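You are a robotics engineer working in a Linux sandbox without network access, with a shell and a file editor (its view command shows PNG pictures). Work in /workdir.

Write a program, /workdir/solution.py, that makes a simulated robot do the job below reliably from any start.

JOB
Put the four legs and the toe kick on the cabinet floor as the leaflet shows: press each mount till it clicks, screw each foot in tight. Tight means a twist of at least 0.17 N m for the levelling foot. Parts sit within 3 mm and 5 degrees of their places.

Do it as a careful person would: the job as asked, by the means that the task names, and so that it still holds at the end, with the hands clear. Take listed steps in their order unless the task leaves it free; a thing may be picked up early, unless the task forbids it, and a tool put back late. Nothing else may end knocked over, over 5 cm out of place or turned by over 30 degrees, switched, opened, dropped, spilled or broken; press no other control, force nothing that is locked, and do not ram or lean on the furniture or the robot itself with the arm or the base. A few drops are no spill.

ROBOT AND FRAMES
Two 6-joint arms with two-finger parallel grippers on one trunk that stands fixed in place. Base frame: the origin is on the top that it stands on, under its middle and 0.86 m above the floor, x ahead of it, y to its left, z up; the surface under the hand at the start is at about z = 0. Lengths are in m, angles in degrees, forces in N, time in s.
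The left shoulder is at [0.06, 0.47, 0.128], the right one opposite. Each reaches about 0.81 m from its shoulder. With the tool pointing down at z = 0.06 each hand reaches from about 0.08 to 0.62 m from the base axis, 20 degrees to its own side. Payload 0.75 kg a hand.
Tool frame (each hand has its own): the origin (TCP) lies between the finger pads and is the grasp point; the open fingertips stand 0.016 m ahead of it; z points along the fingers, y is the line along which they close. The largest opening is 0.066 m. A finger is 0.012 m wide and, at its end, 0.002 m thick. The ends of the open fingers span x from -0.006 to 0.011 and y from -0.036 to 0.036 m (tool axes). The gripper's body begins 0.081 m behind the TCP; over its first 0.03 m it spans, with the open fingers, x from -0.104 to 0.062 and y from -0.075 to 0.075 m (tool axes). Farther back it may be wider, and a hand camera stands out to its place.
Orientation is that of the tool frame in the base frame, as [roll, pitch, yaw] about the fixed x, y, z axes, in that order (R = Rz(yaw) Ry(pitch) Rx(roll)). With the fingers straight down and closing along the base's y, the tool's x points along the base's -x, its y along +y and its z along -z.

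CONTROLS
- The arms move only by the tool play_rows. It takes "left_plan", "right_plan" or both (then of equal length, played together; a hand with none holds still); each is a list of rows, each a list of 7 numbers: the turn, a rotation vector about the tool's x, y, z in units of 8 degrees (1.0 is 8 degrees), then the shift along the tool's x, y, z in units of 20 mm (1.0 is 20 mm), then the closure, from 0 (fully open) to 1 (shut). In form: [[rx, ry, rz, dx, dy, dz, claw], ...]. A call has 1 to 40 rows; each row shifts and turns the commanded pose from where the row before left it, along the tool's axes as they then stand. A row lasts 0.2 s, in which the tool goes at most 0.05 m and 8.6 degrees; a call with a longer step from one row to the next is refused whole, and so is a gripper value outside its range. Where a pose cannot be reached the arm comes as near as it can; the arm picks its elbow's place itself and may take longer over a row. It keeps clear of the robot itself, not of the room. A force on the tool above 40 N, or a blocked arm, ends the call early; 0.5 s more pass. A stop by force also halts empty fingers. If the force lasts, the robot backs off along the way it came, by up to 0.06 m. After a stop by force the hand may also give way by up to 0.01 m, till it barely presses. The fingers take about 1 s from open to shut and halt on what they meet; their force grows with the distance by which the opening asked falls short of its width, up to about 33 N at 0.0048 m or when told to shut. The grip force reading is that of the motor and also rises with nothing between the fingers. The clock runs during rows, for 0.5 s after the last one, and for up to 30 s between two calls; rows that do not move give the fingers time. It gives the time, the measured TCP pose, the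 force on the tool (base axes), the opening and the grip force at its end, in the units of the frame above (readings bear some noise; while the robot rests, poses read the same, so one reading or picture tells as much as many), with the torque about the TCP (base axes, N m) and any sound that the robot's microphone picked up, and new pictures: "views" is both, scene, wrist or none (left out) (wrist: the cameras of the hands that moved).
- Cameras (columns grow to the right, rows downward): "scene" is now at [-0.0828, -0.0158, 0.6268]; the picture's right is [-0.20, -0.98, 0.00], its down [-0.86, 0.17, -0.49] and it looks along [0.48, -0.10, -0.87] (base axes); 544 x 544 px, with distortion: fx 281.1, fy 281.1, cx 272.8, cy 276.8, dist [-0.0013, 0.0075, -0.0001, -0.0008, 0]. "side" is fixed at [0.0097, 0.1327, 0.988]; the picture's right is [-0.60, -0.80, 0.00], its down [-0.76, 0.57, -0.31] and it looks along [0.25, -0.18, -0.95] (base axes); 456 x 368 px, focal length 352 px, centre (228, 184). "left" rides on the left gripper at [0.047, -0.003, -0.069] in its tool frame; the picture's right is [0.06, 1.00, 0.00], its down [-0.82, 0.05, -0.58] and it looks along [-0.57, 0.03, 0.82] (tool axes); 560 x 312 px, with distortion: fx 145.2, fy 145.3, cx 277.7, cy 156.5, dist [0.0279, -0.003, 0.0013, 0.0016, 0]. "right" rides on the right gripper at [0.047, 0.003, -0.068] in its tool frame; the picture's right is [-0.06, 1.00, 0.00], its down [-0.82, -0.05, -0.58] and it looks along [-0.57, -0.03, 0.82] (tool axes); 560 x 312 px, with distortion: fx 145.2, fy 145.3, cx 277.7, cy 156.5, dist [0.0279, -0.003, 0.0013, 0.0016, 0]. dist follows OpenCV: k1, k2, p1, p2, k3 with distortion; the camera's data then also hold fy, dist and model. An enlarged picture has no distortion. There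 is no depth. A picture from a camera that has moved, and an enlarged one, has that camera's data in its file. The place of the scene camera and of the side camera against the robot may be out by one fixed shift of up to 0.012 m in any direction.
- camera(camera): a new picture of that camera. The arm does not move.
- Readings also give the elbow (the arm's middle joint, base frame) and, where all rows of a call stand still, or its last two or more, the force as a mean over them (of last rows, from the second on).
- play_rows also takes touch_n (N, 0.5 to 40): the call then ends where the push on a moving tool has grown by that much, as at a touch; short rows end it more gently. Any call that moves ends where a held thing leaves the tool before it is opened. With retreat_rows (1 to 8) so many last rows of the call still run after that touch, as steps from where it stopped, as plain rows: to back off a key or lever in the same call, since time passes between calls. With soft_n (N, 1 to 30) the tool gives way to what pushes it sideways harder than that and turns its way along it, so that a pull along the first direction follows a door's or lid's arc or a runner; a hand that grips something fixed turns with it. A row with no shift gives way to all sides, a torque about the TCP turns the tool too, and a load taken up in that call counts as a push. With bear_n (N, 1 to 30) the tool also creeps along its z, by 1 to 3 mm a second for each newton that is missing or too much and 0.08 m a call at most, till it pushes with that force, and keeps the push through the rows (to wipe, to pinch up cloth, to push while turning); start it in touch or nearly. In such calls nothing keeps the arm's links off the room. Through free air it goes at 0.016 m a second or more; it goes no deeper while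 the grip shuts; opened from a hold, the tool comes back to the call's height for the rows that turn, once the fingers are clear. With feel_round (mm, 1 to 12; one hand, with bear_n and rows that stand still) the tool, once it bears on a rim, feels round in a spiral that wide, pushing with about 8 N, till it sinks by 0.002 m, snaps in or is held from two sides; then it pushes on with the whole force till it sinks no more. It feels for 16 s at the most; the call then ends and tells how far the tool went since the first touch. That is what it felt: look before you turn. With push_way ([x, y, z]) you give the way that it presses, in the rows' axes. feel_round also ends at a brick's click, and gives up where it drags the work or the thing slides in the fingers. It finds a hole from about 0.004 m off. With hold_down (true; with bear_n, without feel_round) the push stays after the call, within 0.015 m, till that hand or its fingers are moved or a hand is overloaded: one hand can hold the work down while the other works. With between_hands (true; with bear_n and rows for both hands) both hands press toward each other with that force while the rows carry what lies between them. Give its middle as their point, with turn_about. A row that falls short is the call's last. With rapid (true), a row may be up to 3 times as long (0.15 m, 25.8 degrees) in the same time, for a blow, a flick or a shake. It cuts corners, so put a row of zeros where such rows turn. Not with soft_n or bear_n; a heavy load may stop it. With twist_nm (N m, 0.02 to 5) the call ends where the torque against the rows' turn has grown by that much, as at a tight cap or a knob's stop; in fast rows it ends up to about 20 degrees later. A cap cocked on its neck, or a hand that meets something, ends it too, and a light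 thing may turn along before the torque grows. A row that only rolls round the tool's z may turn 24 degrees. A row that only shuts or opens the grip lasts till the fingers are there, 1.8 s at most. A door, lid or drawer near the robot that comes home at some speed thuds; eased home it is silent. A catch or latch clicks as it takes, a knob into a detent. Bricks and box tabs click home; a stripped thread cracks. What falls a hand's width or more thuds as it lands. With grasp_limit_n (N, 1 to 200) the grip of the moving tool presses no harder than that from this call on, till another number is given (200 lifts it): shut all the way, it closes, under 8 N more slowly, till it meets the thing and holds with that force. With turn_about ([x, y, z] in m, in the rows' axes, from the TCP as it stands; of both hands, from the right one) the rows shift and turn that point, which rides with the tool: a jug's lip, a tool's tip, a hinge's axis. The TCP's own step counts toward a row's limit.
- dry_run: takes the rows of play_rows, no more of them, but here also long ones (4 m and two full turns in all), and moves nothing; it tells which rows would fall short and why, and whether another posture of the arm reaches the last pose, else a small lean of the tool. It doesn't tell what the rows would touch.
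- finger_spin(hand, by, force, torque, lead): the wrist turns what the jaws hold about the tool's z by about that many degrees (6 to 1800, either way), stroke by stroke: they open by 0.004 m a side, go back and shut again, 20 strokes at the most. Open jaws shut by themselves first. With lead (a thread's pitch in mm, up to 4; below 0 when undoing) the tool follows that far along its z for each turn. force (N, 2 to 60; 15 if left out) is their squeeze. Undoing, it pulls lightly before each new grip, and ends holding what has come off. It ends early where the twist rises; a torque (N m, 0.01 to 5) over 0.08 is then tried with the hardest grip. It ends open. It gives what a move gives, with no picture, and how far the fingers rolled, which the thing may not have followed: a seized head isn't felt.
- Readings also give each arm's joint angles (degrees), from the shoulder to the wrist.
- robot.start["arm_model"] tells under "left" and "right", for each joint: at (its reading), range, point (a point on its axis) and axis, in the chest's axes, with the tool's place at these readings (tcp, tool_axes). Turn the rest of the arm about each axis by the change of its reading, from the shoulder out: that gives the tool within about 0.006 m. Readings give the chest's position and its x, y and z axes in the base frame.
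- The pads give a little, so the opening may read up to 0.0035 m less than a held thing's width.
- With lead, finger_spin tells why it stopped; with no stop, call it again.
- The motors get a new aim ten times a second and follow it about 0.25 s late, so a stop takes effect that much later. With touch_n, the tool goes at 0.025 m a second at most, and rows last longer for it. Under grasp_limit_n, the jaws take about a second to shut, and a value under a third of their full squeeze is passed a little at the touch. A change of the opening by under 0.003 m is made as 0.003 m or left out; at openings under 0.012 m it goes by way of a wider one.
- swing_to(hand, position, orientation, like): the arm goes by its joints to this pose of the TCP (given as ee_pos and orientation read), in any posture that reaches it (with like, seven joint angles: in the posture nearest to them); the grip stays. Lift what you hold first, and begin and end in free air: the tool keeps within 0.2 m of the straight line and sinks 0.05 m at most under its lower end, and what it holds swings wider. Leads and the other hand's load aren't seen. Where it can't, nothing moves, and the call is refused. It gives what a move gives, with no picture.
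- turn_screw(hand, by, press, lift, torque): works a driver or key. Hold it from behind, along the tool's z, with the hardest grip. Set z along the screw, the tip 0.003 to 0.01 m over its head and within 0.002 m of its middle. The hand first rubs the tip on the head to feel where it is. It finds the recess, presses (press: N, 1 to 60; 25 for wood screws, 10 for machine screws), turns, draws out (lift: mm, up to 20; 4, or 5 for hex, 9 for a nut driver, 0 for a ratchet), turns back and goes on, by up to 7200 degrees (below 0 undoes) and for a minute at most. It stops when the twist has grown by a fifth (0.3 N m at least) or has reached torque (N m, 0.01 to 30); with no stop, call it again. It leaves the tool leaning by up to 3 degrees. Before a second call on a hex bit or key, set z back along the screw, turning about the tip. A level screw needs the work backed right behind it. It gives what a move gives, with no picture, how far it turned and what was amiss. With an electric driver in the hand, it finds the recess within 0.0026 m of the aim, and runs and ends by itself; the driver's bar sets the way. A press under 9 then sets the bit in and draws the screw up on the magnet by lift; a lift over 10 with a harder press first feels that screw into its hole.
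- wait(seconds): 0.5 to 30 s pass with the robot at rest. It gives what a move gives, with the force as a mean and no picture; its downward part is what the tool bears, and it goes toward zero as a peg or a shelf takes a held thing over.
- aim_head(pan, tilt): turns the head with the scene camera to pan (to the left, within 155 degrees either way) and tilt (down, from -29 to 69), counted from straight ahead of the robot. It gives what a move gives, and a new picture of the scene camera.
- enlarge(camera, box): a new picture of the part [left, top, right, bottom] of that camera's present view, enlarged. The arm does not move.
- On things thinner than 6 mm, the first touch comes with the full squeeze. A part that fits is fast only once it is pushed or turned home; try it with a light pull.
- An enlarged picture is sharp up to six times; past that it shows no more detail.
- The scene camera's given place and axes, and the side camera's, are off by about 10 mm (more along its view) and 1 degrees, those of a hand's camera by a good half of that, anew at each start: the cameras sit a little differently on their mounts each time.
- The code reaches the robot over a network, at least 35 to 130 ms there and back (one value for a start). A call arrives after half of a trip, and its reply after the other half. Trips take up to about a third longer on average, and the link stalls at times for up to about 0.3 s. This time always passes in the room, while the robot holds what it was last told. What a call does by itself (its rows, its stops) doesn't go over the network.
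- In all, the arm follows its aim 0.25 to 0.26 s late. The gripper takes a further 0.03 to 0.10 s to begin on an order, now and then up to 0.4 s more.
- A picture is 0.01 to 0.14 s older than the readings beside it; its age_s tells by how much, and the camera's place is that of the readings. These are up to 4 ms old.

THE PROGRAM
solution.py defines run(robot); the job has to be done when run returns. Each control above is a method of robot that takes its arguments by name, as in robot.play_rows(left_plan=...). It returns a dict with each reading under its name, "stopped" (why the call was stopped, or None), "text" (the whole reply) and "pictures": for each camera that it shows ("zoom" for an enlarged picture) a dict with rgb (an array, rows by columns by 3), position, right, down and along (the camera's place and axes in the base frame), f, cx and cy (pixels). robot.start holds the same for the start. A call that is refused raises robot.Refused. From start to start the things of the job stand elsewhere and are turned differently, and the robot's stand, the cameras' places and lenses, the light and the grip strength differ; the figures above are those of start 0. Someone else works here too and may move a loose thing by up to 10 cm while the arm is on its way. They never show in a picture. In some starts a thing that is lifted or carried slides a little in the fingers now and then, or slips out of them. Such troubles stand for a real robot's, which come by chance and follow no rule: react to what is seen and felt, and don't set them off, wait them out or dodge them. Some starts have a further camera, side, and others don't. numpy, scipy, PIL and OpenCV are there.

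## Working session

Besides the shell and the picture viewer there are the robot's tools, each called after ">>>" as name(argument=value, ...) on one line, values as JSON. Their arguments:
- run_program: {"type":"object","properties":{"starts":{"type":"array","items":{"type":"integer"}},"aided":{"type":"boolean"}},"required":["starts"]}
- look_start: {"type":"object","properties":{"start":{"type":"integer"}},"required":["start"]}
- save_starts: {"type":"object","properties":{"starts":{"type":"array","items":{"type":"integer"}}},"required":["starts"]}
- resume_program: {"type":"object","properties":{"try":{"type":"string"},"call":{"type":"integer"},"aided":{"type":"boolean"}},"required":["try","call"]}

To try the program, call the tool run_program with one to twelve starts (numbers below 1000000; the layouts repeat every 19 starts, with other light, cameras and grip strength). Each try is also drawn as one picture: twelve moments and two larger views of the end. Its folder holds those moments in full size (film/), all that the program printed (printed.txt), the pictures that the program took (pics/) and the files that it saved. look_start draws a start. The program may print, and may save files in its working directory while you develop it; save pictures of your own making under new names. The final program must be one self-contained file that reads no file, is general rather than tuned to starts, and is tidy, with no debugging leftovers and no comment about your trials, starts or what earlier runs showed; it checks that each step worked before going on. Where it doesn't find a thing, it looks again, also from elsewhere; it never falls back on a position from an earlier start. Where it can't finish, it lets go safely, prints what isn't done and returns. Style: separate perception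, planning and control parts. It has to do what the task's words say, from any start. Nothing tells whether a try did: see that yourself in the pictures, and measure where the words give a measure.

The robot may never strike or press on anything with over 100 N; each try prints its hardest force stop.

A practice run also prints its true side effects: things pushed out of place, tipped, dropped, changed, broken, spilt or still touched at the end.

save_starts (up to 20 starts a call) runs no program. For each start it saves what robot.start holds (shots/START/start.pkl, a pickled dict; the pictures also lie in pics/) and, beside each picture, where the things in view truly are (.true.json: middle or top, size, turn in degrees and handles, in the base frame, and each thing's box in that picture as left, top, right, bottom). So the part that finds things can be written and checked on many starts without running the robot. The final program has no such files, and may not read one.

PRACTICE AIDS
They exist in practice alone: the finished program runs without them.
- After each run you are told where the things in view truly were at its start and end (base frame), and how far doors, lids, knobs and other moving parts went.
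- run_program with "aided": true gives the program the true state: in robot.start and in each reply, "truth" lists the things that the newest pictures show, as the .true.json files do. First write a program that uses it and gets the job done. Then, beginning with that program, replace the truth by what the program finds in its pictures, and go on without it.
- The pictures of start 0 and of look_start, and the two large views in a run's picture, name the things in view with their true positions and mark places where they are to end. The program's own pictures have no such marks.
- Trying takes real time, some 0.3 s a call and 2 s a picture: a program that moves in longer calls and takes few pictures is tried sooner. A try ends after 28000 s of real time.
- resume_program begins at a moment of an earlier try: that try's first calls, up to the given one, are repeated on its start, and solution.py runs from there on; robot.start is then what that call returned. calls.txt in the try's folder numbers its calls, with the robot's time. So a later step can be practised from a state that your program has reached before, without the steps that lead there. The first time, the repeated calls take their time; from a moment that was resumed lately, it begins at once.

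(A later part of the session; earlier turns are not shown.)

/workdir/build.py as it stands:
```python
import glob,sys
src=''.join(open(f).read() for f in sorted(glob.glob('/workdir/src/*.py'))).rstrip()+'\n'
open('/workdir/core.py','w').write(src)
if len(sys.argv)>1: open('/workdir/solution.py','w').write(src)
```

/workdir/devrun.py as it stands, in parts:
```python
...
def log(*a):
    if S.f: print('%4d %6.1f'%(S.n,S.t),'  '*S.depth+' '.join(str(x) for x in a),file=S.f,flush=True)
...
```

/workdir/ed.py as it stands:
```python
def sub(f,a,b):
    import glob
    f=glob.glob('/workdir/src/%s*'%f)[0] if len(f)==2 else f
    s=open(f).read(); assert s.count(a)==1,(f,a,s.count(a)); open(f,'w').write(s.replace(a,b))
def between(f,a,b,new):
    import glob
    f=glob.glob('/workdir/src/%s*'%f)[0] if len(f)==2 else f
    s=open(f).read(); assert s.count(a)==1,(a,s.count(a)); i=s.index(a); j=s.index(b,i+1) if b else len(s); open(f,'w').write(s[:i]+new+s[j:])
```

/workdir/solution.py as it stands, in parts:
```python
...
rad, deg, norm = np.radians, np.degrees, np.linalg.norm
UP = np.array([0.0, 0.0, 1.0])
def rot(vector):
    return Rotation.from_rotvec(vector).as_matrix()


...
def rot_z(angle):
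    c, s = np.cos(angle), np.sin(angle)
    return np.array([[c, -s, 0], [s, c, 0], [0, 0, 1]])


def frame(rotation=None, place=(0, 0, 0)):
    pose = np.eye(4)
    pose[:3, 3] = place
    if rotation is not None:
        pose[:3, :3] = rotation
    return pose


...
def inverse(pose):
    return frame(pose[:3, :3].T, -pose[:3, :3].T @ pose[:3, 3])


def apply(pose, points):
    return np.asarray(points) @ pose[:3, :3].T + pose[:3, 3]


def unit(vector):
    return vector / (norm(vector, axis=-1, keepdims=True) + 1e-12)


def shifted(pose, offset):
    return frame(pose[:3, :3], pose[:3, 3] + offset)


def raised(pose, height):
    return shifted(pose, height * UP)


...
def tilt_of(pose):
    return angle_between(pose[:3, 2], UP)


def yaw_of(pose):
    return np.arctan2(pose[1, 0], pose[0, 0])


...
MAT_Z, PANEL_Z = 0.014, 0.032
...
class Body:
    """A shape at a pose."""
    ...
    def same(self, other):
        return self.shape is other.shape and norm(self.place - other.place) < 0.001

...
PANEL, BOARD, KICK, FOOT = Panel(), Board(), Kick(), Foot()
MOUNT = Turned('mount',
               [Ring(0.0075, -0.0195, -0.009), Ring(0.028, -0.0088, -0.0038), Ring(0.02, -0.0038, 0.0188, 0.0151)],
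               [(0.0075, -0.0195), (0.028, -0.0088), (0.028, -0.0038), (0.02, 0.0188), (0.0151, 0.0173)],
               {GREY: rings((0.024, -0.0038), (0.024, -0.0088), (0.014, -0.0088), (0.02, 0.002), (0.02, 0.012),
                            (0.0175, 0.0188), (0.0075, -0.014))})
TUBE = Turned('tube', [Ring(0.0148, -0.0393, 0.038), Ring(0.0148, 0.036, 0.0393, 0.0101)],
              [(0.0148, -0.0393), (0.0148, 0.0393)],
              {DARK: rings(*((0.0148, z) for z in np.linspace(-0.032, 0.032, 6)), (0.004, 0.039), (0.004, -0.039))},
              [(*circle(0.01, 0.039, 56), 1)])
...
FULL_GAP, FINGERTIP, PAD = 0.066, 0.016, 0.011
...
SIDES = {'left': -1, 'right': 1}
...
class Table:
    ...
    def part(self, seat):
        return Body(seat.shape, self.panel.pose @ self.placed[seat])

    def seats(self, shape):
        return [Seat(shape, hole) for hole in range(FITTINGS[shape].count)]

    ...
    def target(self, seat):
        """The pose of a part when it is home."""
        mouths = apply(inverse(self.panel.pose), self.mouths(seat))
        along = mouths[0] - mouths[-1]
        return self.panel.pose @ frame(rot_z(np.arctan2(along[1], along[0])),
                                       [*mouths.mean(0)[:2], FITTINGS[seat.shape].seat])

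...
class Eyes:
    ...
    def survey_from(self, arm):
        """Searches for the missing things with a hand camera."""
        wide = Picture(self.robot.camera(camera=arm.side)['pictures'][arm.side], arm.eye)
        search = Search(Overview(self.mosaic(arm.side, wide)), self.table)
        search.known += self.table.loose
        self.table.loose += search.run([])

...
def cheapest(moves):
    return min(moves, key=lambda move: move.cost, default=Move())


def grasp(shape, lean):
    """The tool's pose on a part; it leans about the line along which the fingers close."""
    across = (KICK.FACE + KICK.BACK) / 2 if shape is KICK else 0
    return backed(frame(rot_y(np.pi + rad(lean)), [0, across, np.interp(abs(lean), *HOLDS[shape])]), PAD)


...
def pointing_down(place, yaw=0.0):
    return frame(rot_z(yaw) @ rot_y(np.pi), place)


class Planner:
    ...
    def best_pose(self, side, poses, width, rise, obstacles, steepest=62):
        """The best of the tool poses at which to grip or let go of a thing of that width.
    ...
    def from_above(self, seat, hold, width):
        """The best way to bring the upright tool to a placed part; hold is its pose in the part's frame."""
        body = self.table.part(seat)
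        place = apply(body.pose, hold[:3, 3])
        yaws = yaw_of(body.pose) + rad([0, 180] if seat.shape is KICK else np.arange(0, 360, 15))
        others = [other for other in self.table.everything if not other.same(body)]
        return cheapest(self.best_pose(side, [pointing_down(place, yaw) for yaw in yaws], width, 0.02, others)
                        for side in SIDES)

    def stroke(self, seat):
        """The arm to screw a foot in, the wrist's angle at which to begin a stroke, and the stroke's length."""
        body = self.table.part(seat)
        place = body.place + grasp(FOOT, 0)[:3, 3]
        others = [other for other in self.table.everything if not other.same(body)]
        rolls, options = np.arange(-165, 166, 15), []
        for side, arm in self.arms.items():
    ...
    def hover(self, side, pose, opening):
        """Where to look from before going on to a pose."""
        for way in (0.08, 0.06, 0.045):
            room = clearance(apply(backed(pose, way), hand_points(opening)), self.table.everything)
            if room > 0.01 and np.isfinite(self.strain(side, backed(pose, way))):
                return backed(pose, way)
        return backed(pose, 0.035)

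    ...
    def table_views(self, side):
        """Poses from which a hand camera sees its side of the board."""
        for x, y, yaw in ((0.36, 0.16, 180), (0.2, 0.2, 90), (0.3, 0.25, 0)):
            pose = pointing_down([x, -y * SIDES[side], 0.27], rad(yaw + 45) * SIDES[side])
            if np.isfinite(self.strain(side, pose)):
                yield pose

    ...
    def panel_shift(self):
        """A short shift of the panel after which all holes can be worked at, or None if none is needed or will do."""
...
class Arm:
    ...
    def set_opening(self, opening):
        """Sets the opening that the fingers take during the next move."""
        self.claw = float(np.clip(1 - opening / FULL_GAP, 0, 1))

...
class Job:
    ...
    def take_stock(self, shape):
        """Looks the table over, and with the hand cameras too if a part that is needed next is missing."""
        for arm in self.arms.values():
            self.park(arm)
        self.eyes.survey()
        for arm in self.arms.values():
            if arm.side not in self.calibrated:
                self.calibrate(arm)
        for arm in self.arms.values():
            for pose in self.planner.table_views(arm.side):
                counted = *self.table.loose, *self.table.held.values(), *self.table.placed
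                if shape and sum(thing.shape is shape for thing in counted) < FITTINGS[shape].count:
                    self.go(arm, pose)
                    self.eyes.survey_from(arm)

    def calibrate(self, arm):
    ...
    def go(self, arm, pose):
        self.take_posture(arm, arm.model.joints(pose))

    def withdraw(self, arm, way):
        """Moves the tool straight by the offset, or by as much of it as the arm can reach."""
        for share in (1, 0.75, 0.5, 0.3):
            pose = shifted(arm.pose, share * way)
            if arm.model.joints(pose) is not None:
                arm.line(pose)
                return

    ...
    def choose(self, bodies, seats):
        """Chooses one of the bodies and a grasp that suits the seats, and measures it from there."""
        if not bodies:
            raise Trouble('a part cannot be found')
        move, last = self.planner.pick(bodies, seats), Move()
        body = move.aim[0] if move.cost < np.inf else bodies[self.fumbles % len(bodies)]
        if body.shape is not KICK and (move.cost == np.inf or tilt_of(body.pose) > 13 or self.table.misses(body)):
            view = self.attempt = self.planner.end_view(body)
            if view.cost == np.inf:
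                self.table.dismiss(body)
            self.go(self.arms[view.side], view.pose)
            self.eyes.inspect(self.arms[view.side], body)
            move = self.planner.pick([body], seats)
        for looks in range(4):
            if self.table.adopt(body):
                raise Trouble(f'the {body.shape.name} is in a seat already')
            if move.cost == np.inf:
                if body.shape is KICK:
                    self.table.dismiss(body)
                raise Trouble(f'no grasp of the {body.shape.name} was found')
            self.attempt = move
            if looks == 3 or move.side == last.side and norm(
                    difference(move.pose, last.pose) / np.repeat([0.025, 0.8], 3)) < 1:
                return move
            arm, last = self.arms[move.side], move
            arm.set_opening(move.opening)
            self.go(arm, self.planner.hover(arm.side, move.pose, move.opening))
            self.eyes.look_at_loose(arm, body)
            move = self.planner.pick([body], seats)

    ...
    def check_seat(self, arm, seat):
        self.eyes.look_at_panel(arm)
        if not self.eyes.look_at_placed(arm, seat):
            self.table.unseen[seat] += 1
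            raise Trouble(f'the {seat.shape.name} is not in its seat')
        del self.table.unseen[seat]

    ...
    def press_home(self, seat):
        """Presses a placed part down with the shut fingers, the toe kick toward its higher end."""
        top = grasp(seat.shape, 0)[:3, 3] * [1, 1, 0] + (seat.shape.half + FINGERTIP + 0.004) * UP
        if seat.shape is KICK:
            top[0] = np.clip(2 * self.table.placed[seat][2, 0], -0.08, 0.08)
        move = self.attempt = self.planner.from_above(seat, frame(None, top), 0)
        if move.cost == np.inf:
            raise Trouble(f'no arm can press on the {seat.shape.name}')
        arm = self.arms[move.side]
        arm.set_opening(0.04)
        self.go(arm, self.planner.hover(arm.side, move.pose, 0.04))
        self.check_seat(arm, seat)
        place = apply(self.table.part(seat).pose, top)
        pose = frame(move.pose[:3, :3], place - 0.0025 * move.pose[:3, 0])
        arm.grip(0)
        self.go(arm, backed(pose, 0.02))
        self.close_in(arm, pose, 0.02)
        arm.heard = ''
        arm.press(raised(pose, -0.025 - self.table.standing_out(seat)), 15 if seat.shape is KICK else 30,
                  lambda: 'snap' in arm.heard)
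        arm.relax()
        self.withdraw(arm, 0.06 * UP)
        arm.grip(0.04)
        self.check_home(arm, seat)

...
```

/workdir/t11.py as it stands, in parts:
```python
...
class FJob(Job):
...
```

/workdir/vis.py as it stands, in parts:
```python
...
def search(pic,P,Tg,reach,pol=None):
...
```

```bash
cd /workdir; export OMP_NUM_THREADS=1; stat -c '%y %n' runs/049_start312/solution.py runs/049_start3{12,14,16,22,23}/printed.txt runs/049_start314/film.png | cut -c12-19,36-; cat > e25.py <<'E'
from ed import *
sub('80','''                    self.go(arm, pose)
                    self.eyes.survey_from(arm)
''','''                    self.go_to_look(arm, pose)
                    self.eyes.survey_from(arm)
''')
sub('80','''            self.go(self.arms[view.side], view.pose)
''','''            self.go_to_look(self.arms[view.side], view.pose)
''')
sub('80','''    def withdraw(self, arm, way):
''','''    def go_to_look(self, arm, pose):
        """Goes to a pose with empty fingers wide open, out of the camera's way."""
        if arm.side not in self.table.held:
            arm.set_opening(FULL_GAP)
        self.go(arm, pose)

    def withdraw(self, arm, way):
''')
sub('60','''((0.36, 0.16, 180), (0.2, 0.2, 90), (0.3, 0.25, 0)):
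            pose = pointing_down([x, -y * SIDES[side], 0.27], rad(yaw + 45) * SIDES[side])
''','''((0.36, 0.2, 0), (0.2, 0.2, 135), (0.3, 0.25, 45)):
            pose = pointing_down([x, -y * SIDES[side], 0.27], rad(yaw) * SIDES[side])
''')
sub('60','''        """The best way to bring the upright tool to a placed part; hold is its pose in the part's frame."""
        body = self.table.part(seat)
        place = apply(body.pose, hold[:3, 3])
        yaws = yaw_of(body.pose) + rad([0, 180] if seat.shape is KICK else np.arange(0, 360, 15))
        others = [other for other in self.table.everything if not other.same(body)]
        return cheapest(self.best_pose(side, [pointing_down(place, yaw) for yaw in yaws], width, 0.02, others)
                        for side in SIDES)
''','''        """The best way to bring the upright tool to a placed part; hold is its pose in the part's frame.

        On the toe kick it may lean about the fingertips, to reach farther."""
        body, moves = self.table.part(seat), []
        tip = apply(body.pose, hold[:3, 3]) - FINGERTIP * UP
        yaws, leans = ([0, 180], [0, 12, 24]) if seat.shape is KICK else (range(0, 360, 15), [0])
        others = [other for other in self.table.everything if not other.same(body)]
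        for side, arm in self.arms.items():
            hinge = unit(np.cross(tip - arm.model.root, UP))
            poses = [frame(rot(lean * hinge), tip) @ pointing_down(FINGERTIP * UP, yaw_of(body.pose) + yaw)
                     for lean in rad(leans) for yaw in rad(yaws)]
            moves.append(self.best_pose(side, poses, width, 0.02, others))
        return cheapest(moves)
''')
sub('80','''        arm = self.arms[move.side]
        arm.set_opening(0.04)
        self.go(arm, self.planner.hover(arm.side, move.pose, 0.04))
        self.check_seat(arm, seat)
        place = apply(self.table.part(seat).pose, top)
        pose = frame(move.pose[:3, :3], place - 0.0025 * move.pose[:3, 0])
''','''        arm, before = self.arms[move.side], apply(self.table.part(seat).pose, top)
        arm.set_opening(0.04)
        self.go(arm, self.planner.hover(arm.side, move.pose, 0.04))
        self.check_seat(arm, seat)
        pose = shifted(move.pose, apply(self.table.part(seat).pose, top) - before - 0.0025 * move.pose[:3, 0])
''')
E
python e25.py; python build.py; cat > t42.py <<'E'
from t11 import *
import io,contextlib
for k,P in ((9,(.321,.109,179)),(1,None),(5,None),(17,None),(10,None),(0,None)):
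    j=FJob(k); t=j.table; t.loose=[]
    if P: t.panel=Body(PANEL,frame(rot_z(rad(P[2])),[P[0],P[1],PANEL_Z]))
    else:
        s=j.planner.panel_shift()
        if s is not None: t.panel=Body(PANEL,shifted(t.panel.pose,s))
    for sh in (MOUNT,TUBE):
        for seat in t.seats(sh): t.placed[seat]=inverse(t.panel.pose)@t.target(seat)
    seat=t.seats(KICK)[0]; out=[]
    for up in (.004,.03):
      for x in (-.08,0,.08):
        t.placed[seat]=inverse(t.panel.pose)@raised(t.target(seat),up)
        top=grasp(KICK,0)[:3,3]*[1,1,0]+(KICK.half+FINGERTIP+.004)*UP; top[0]=x
        m=j.planner.from_above(seat,frame(None,top),0)
        out.append('none' if m.cost==np.inf else '%s%.1f/%d°/%.1f'%(m.side[0],m.cost,round(180-tilt_of(m.pose)),1000*norm(apply(m.pose,[0,0,FINGERTIP])-apply(t.part(seat).pose,top)+FINGERTIP*UP)))
    j.press_home(seat)
    print('  ',out,[len(list(j.planner.table_views(h))) for h in SIDES])
E
python t42.py 2>&1 | tail -20
```

```text
09:30:27 runs/049_start312/solution.py
10:06:34 runs/049_start312/printed.txt
10:20:10 runs/049_start314/printed.txt
10:18:11 runs/049_start316/printed.txt
10:19:00 runs/049_start322/printed.txt
10:08:52 runs/049_start323/printed.txt
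00:00:00 runs/049_start314/film.png
9 views [7, 7] shift [0.1  0.08 0.  ]
Traceback (most recent call last):
  File "/workdir/t42.py", line 18, in <module>
    j.press_home(seat)
    ~~~~~~~~~~~~^^^^^^
  File "/workdir/core.py", line 2291, in press_home
    self.check_home(arm, seat)
    ~~~~~~~~~~~~~~~^^^^^^^^^^^
  File "/workdir/core.py", line 2266, in check_home
    raise Trouble(f'the {seat.shape.name} does not go down')
core.Trouble: the toe kick does not go down
```

```bash
cd /workdir; export OMP_NUM_THREADS=1; sed -i 's/^    j.press_home(seat)$/    with contextlib.suppress(Trouble): j.press_home(seat)/' t42.py; python t42.py 2>&1 | tail -20; cat footlog.py | head -20; python - <<'E'
import glob,re
from collections import Counter
c=Counter()
for f in glob.glob('runs/04[2]_*/log.txt')+glob.glob('runs/039_*/log.txt'):
    L=[l for l in open(f) if 'SEARCH' in l or 'TRUE' in l and ' foot ' in l and 'LOC' in l]
    last={}
    for l in L:
        m=re.search(r'TRUE \[\s*(\S+)\s+(\S+)\s+(\S+)\s*\]',l)
        if m and ' foot ' in l and float(m.group(3))>110: last[(round(float(m.group(1))/40),round(float(m.group(2))/40))]=float(m.group(3))
    c.update(last.values())
print(c)
E
```

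```text
9 views [7, 7] shift [0.1  0.08 0.  ]
   ['l0.4/12°/0.0', 'l0.1/0°/0.0', 'l0.4/0°/0.0', 'l0.3/12°/0.0', 'l0.2/0°/0.0', 'l0.2/0°/0.0'] [3, 3]
1 views [7, 7] shift [0.04 0.01 0.  ]
   ['r0.2/0°/0.0', 'r0.2/0°/0.0', 'r0.5/0°/0.0', 'r0.2/0°/0.0', 'r0.2/0°/0.0', 'r0.3/0°/0.0'] [3, 3]
5 views [7, 7] shift None
   ['l0.4/0°/0.0', 'r0.4/0°/0.0', 'r0.6/24°/0.0', 'r0.3/0°/0.0', 'r0.4/12°/0.0', 'l0.5/0°/0.0'] [3, 3]
17 views [7, 7] shift [-0.02  0.04  0.  ]
   ['r0.7/24°/0.0', 'r0.4/12°/0.0', 'r0.5/0°/0.0', 'l0.5/12°/0.0', 'r0.4/12°/0.0', 'r0.3/0°/0.0'] [3, 3]
10 views [7, 7] shift None
   ['l0.3/0°/0.0', 'l0.4/0°/0.0', 'l0.7/0°/0.0', 'r0.3/0°/0.0', 'l0.4/0°/0.0', 'l0.5/0°/0.0'] [3, 3]
0 views [7, 7] shift None
   ['r0.5/12°/0.0', 'r0.3/0°/0.0', 'r0.4/0°/0.0', 'r0.5/12°/0.0', 'r0.3/0°/0.0', 'r0.3/0°/0.0'] [3, 3]
# per foot: rel yaw (foot - tube) history, deg to go = (drop-in rel - rel) with sign
import devrun,glob,sys,numpy as np
from devrun import *
for run in sys.argv[1:]:
  H={}
  for f in sorted(glob.glob('runs/%s/ov/*_foot.pkl'%run)):
    D=load(f); T=D['truth']
    if not T or D['who']!='at_placed': continue
    for t in T:
        if 'foot' in t['name'] and .11<t['centre'][2]<.126 and norm(np.array(t['centre'][:2])-D['pose'][:2,3])<.03:
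            y=[u['yaw'] for u in T if 'tube' in u['name'] and norm(np.array(u['centre'][:2])-t['centre'][:2])<.02]
            key=min([k for k in H if norm(np.array(k)-t['centre'][:2])<.04],default=tuple(t['centre'][:2]))
            if y: H.setdefault(key,[]).append((int(f[-13:-9]),(t['yaw']-y[0])%360,t['centre'][2]*1000,D['pose'][2,3]*1000,y[0]))
  for k,h in H.items():
    r0=h[0][1]; out=[]
    for n,r,z,zs,y in h:
        a=(r-r0+180)%360-180; a+=360*round(((z-114)*120-a)/360); s='%d(%.1f)'%(a,zs-114)
        if not out or out[-1].split('(')[0]!=s.split('(')[0] or 1: out.append(s)
    print(run[4:],h[0][0],'to go:',' '.join(out[1:]))
Counter({114.0: 82, 153.0: 14, 154.0: 8, 151.0: 8, 115.0: 7, 150.0: 6, 155.0: 6, 152.0: 5, 148.0: 4, 147.0: 3, 149.0: 3, 146.0: 2, 169.0: 1, 143.0: 1, 167.0: 1, 158.0: 1, 137.0: 1, 123.0: 1, 145.0: 1, 156.0: 1, 140.0: 1, 139.0: 1, 129.0: 1})
```

```bash
cd /workdir; export OMP_NUM_THREADS=1; cat > t43.py <<'E'
from t11 import *
j=FJob(9); t=j.table; t.loose=[]
t.panel=Body(PANEL,frame(rot_z(rad(179)),[.321,.109,PANEL_Z]))
for sh in (MOUNT,TUBE):
    for seat in t.seats(sh): t.placed[seat]=inverse(t.panel.pose)@t.target(seat)
seat=t.seats(KICK)[0]
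t.placed[seat]=inverse(t.panel.pose)@raised(t.target(seat),.03)
for x in (-.08,-.06,-.04,-.02,0,.04,.08):
    top=grasp(KICK,0)[:3,3]*[1,1,0]+(KICK.half+FINGERTIP+.004)*UP; top[0]=x
    body=t.part(seat); place=apply(body.pose,top); others=[o for o in t.everything if not o.same(body)]
    print(x,place,[round(j.planner.best_pose(s,[pointing_down(place,yaw_of(body.pose)+y) for y in (0,np.pi)],0,.02,others).cost,2) for s in SIDES])
E
python t43.py; python - <<'E'
import glob,re
for f in sorted(glob.glob('runs/04[2]_*/log.txt')+glob.glob('runs/039_*/log.txt')):
    last={}
    for l in open(f):
        m=re.search(r'TRUE \[\s*(\S+)\s+(\S+)\s+(\S+)\s*\]',l)
        if m and ' foot ' in l and 'at_placed' in l and float(m.group(3))>110: last[(round(float(m.group(1))/40),round(float(m.group(2))/40))]=float(m.group(3))
    if 115 in last.values(): print(f,list(last.values()))
E
python pp.py 049_start313 555 600 4 0.6; tail -n 1 runs/049_start313/calls.txt; grep aim_head runs/049_start313/calls.txt | tr '\n' ';'
```

```text
9 views [7, 7] shift [0.1  0.08 0.  ]
-0.08 [0.4  0.03 0.16] [inf, inf]
-0.06 [0.38 0.03 0.16] [np.float64(inf), inf]
-0.04 [0.36 0.03 0.16] [np.float64(0.73), inf]
-0.02 [0.34 0.03 0.16] [np.float64(0.44), inf]
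0 [0.32 0.03 0.16] [np.float64(0.23), inf]
0.04 [0.28 0.03 0.16] [np.float64(0.11), np.float64(inf)]
0.08 [0.24 0.03 0.16] [np.float64(0.16), np.float64(0.83)]
runs/039_start29/log.txt [115.0, 114.0, 114.0, 114.0]
runs/039_start39/log.txt [114.0, 115.0, 115.0, 114.0]
runs/039_start44/log.txt [114.0, 114.0, 115.0, 114.0]
runs/039_start91/log.txt [114.0, 115.0, 115.0, 115.0, 114.0, 114.0]
runs/042_start110/log.txt [114.0, 114.0, 114.0, 114.0, 115.0, 114.0]
runs/042_start41/log.txt [114.0, 115.0, 114.0, 114.0]
runs/042_start50/log.txt [115.0, 114.0, 114.0, 114.0]
runs/042_start58/log.txt [115.0, 114.0, 114.0, 114.0]
runs/042_start61/log.txt [114.0, 115.0, 114.0, 114.0]
runs/042_start63/log.txt [114.0, 114.0, 115.0, 114.0]
17
688 911.0 s enlarge
3 8.5 s aim_head;229 361.2 s aim_head;313 478.4 s aim_head;511 706.0 s aim_head;599 825.0 s aim_head;608 837.7 s aim_head;617 850.8 s aim_head;626 863.8 s aim_head;635 868.7 s aim_head;644 873.6 s aim_head;653 886.7 s aim_head;662 891.6 s aim_head;671 896.4 s aim_head;680 910.3 s aim_head;
```

```bash
cd /workdir; export OMP_NUM_THREADS=1; python build.py x; awk 'length>120' solution.py | wc -l; grep -n "open(\|/workdir\|pickle" solution.py; (python t11.py 12 1 > o0.txt 2>&1 & python t11.py 4 5 > o1.txt 2>&1; wait); grep -h "cpu\|Error" o0.txt o1.txt | cut -c1-200; cp solution.py solution_050.py; rm -rf src_050; cp -r src src_050
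```

```text
0
   cpu 21 move 373 [] 
   cpu 19 move 407 [] 
   cpu 26 move 374 [] 
   cpu 15 move 363 [] 
```

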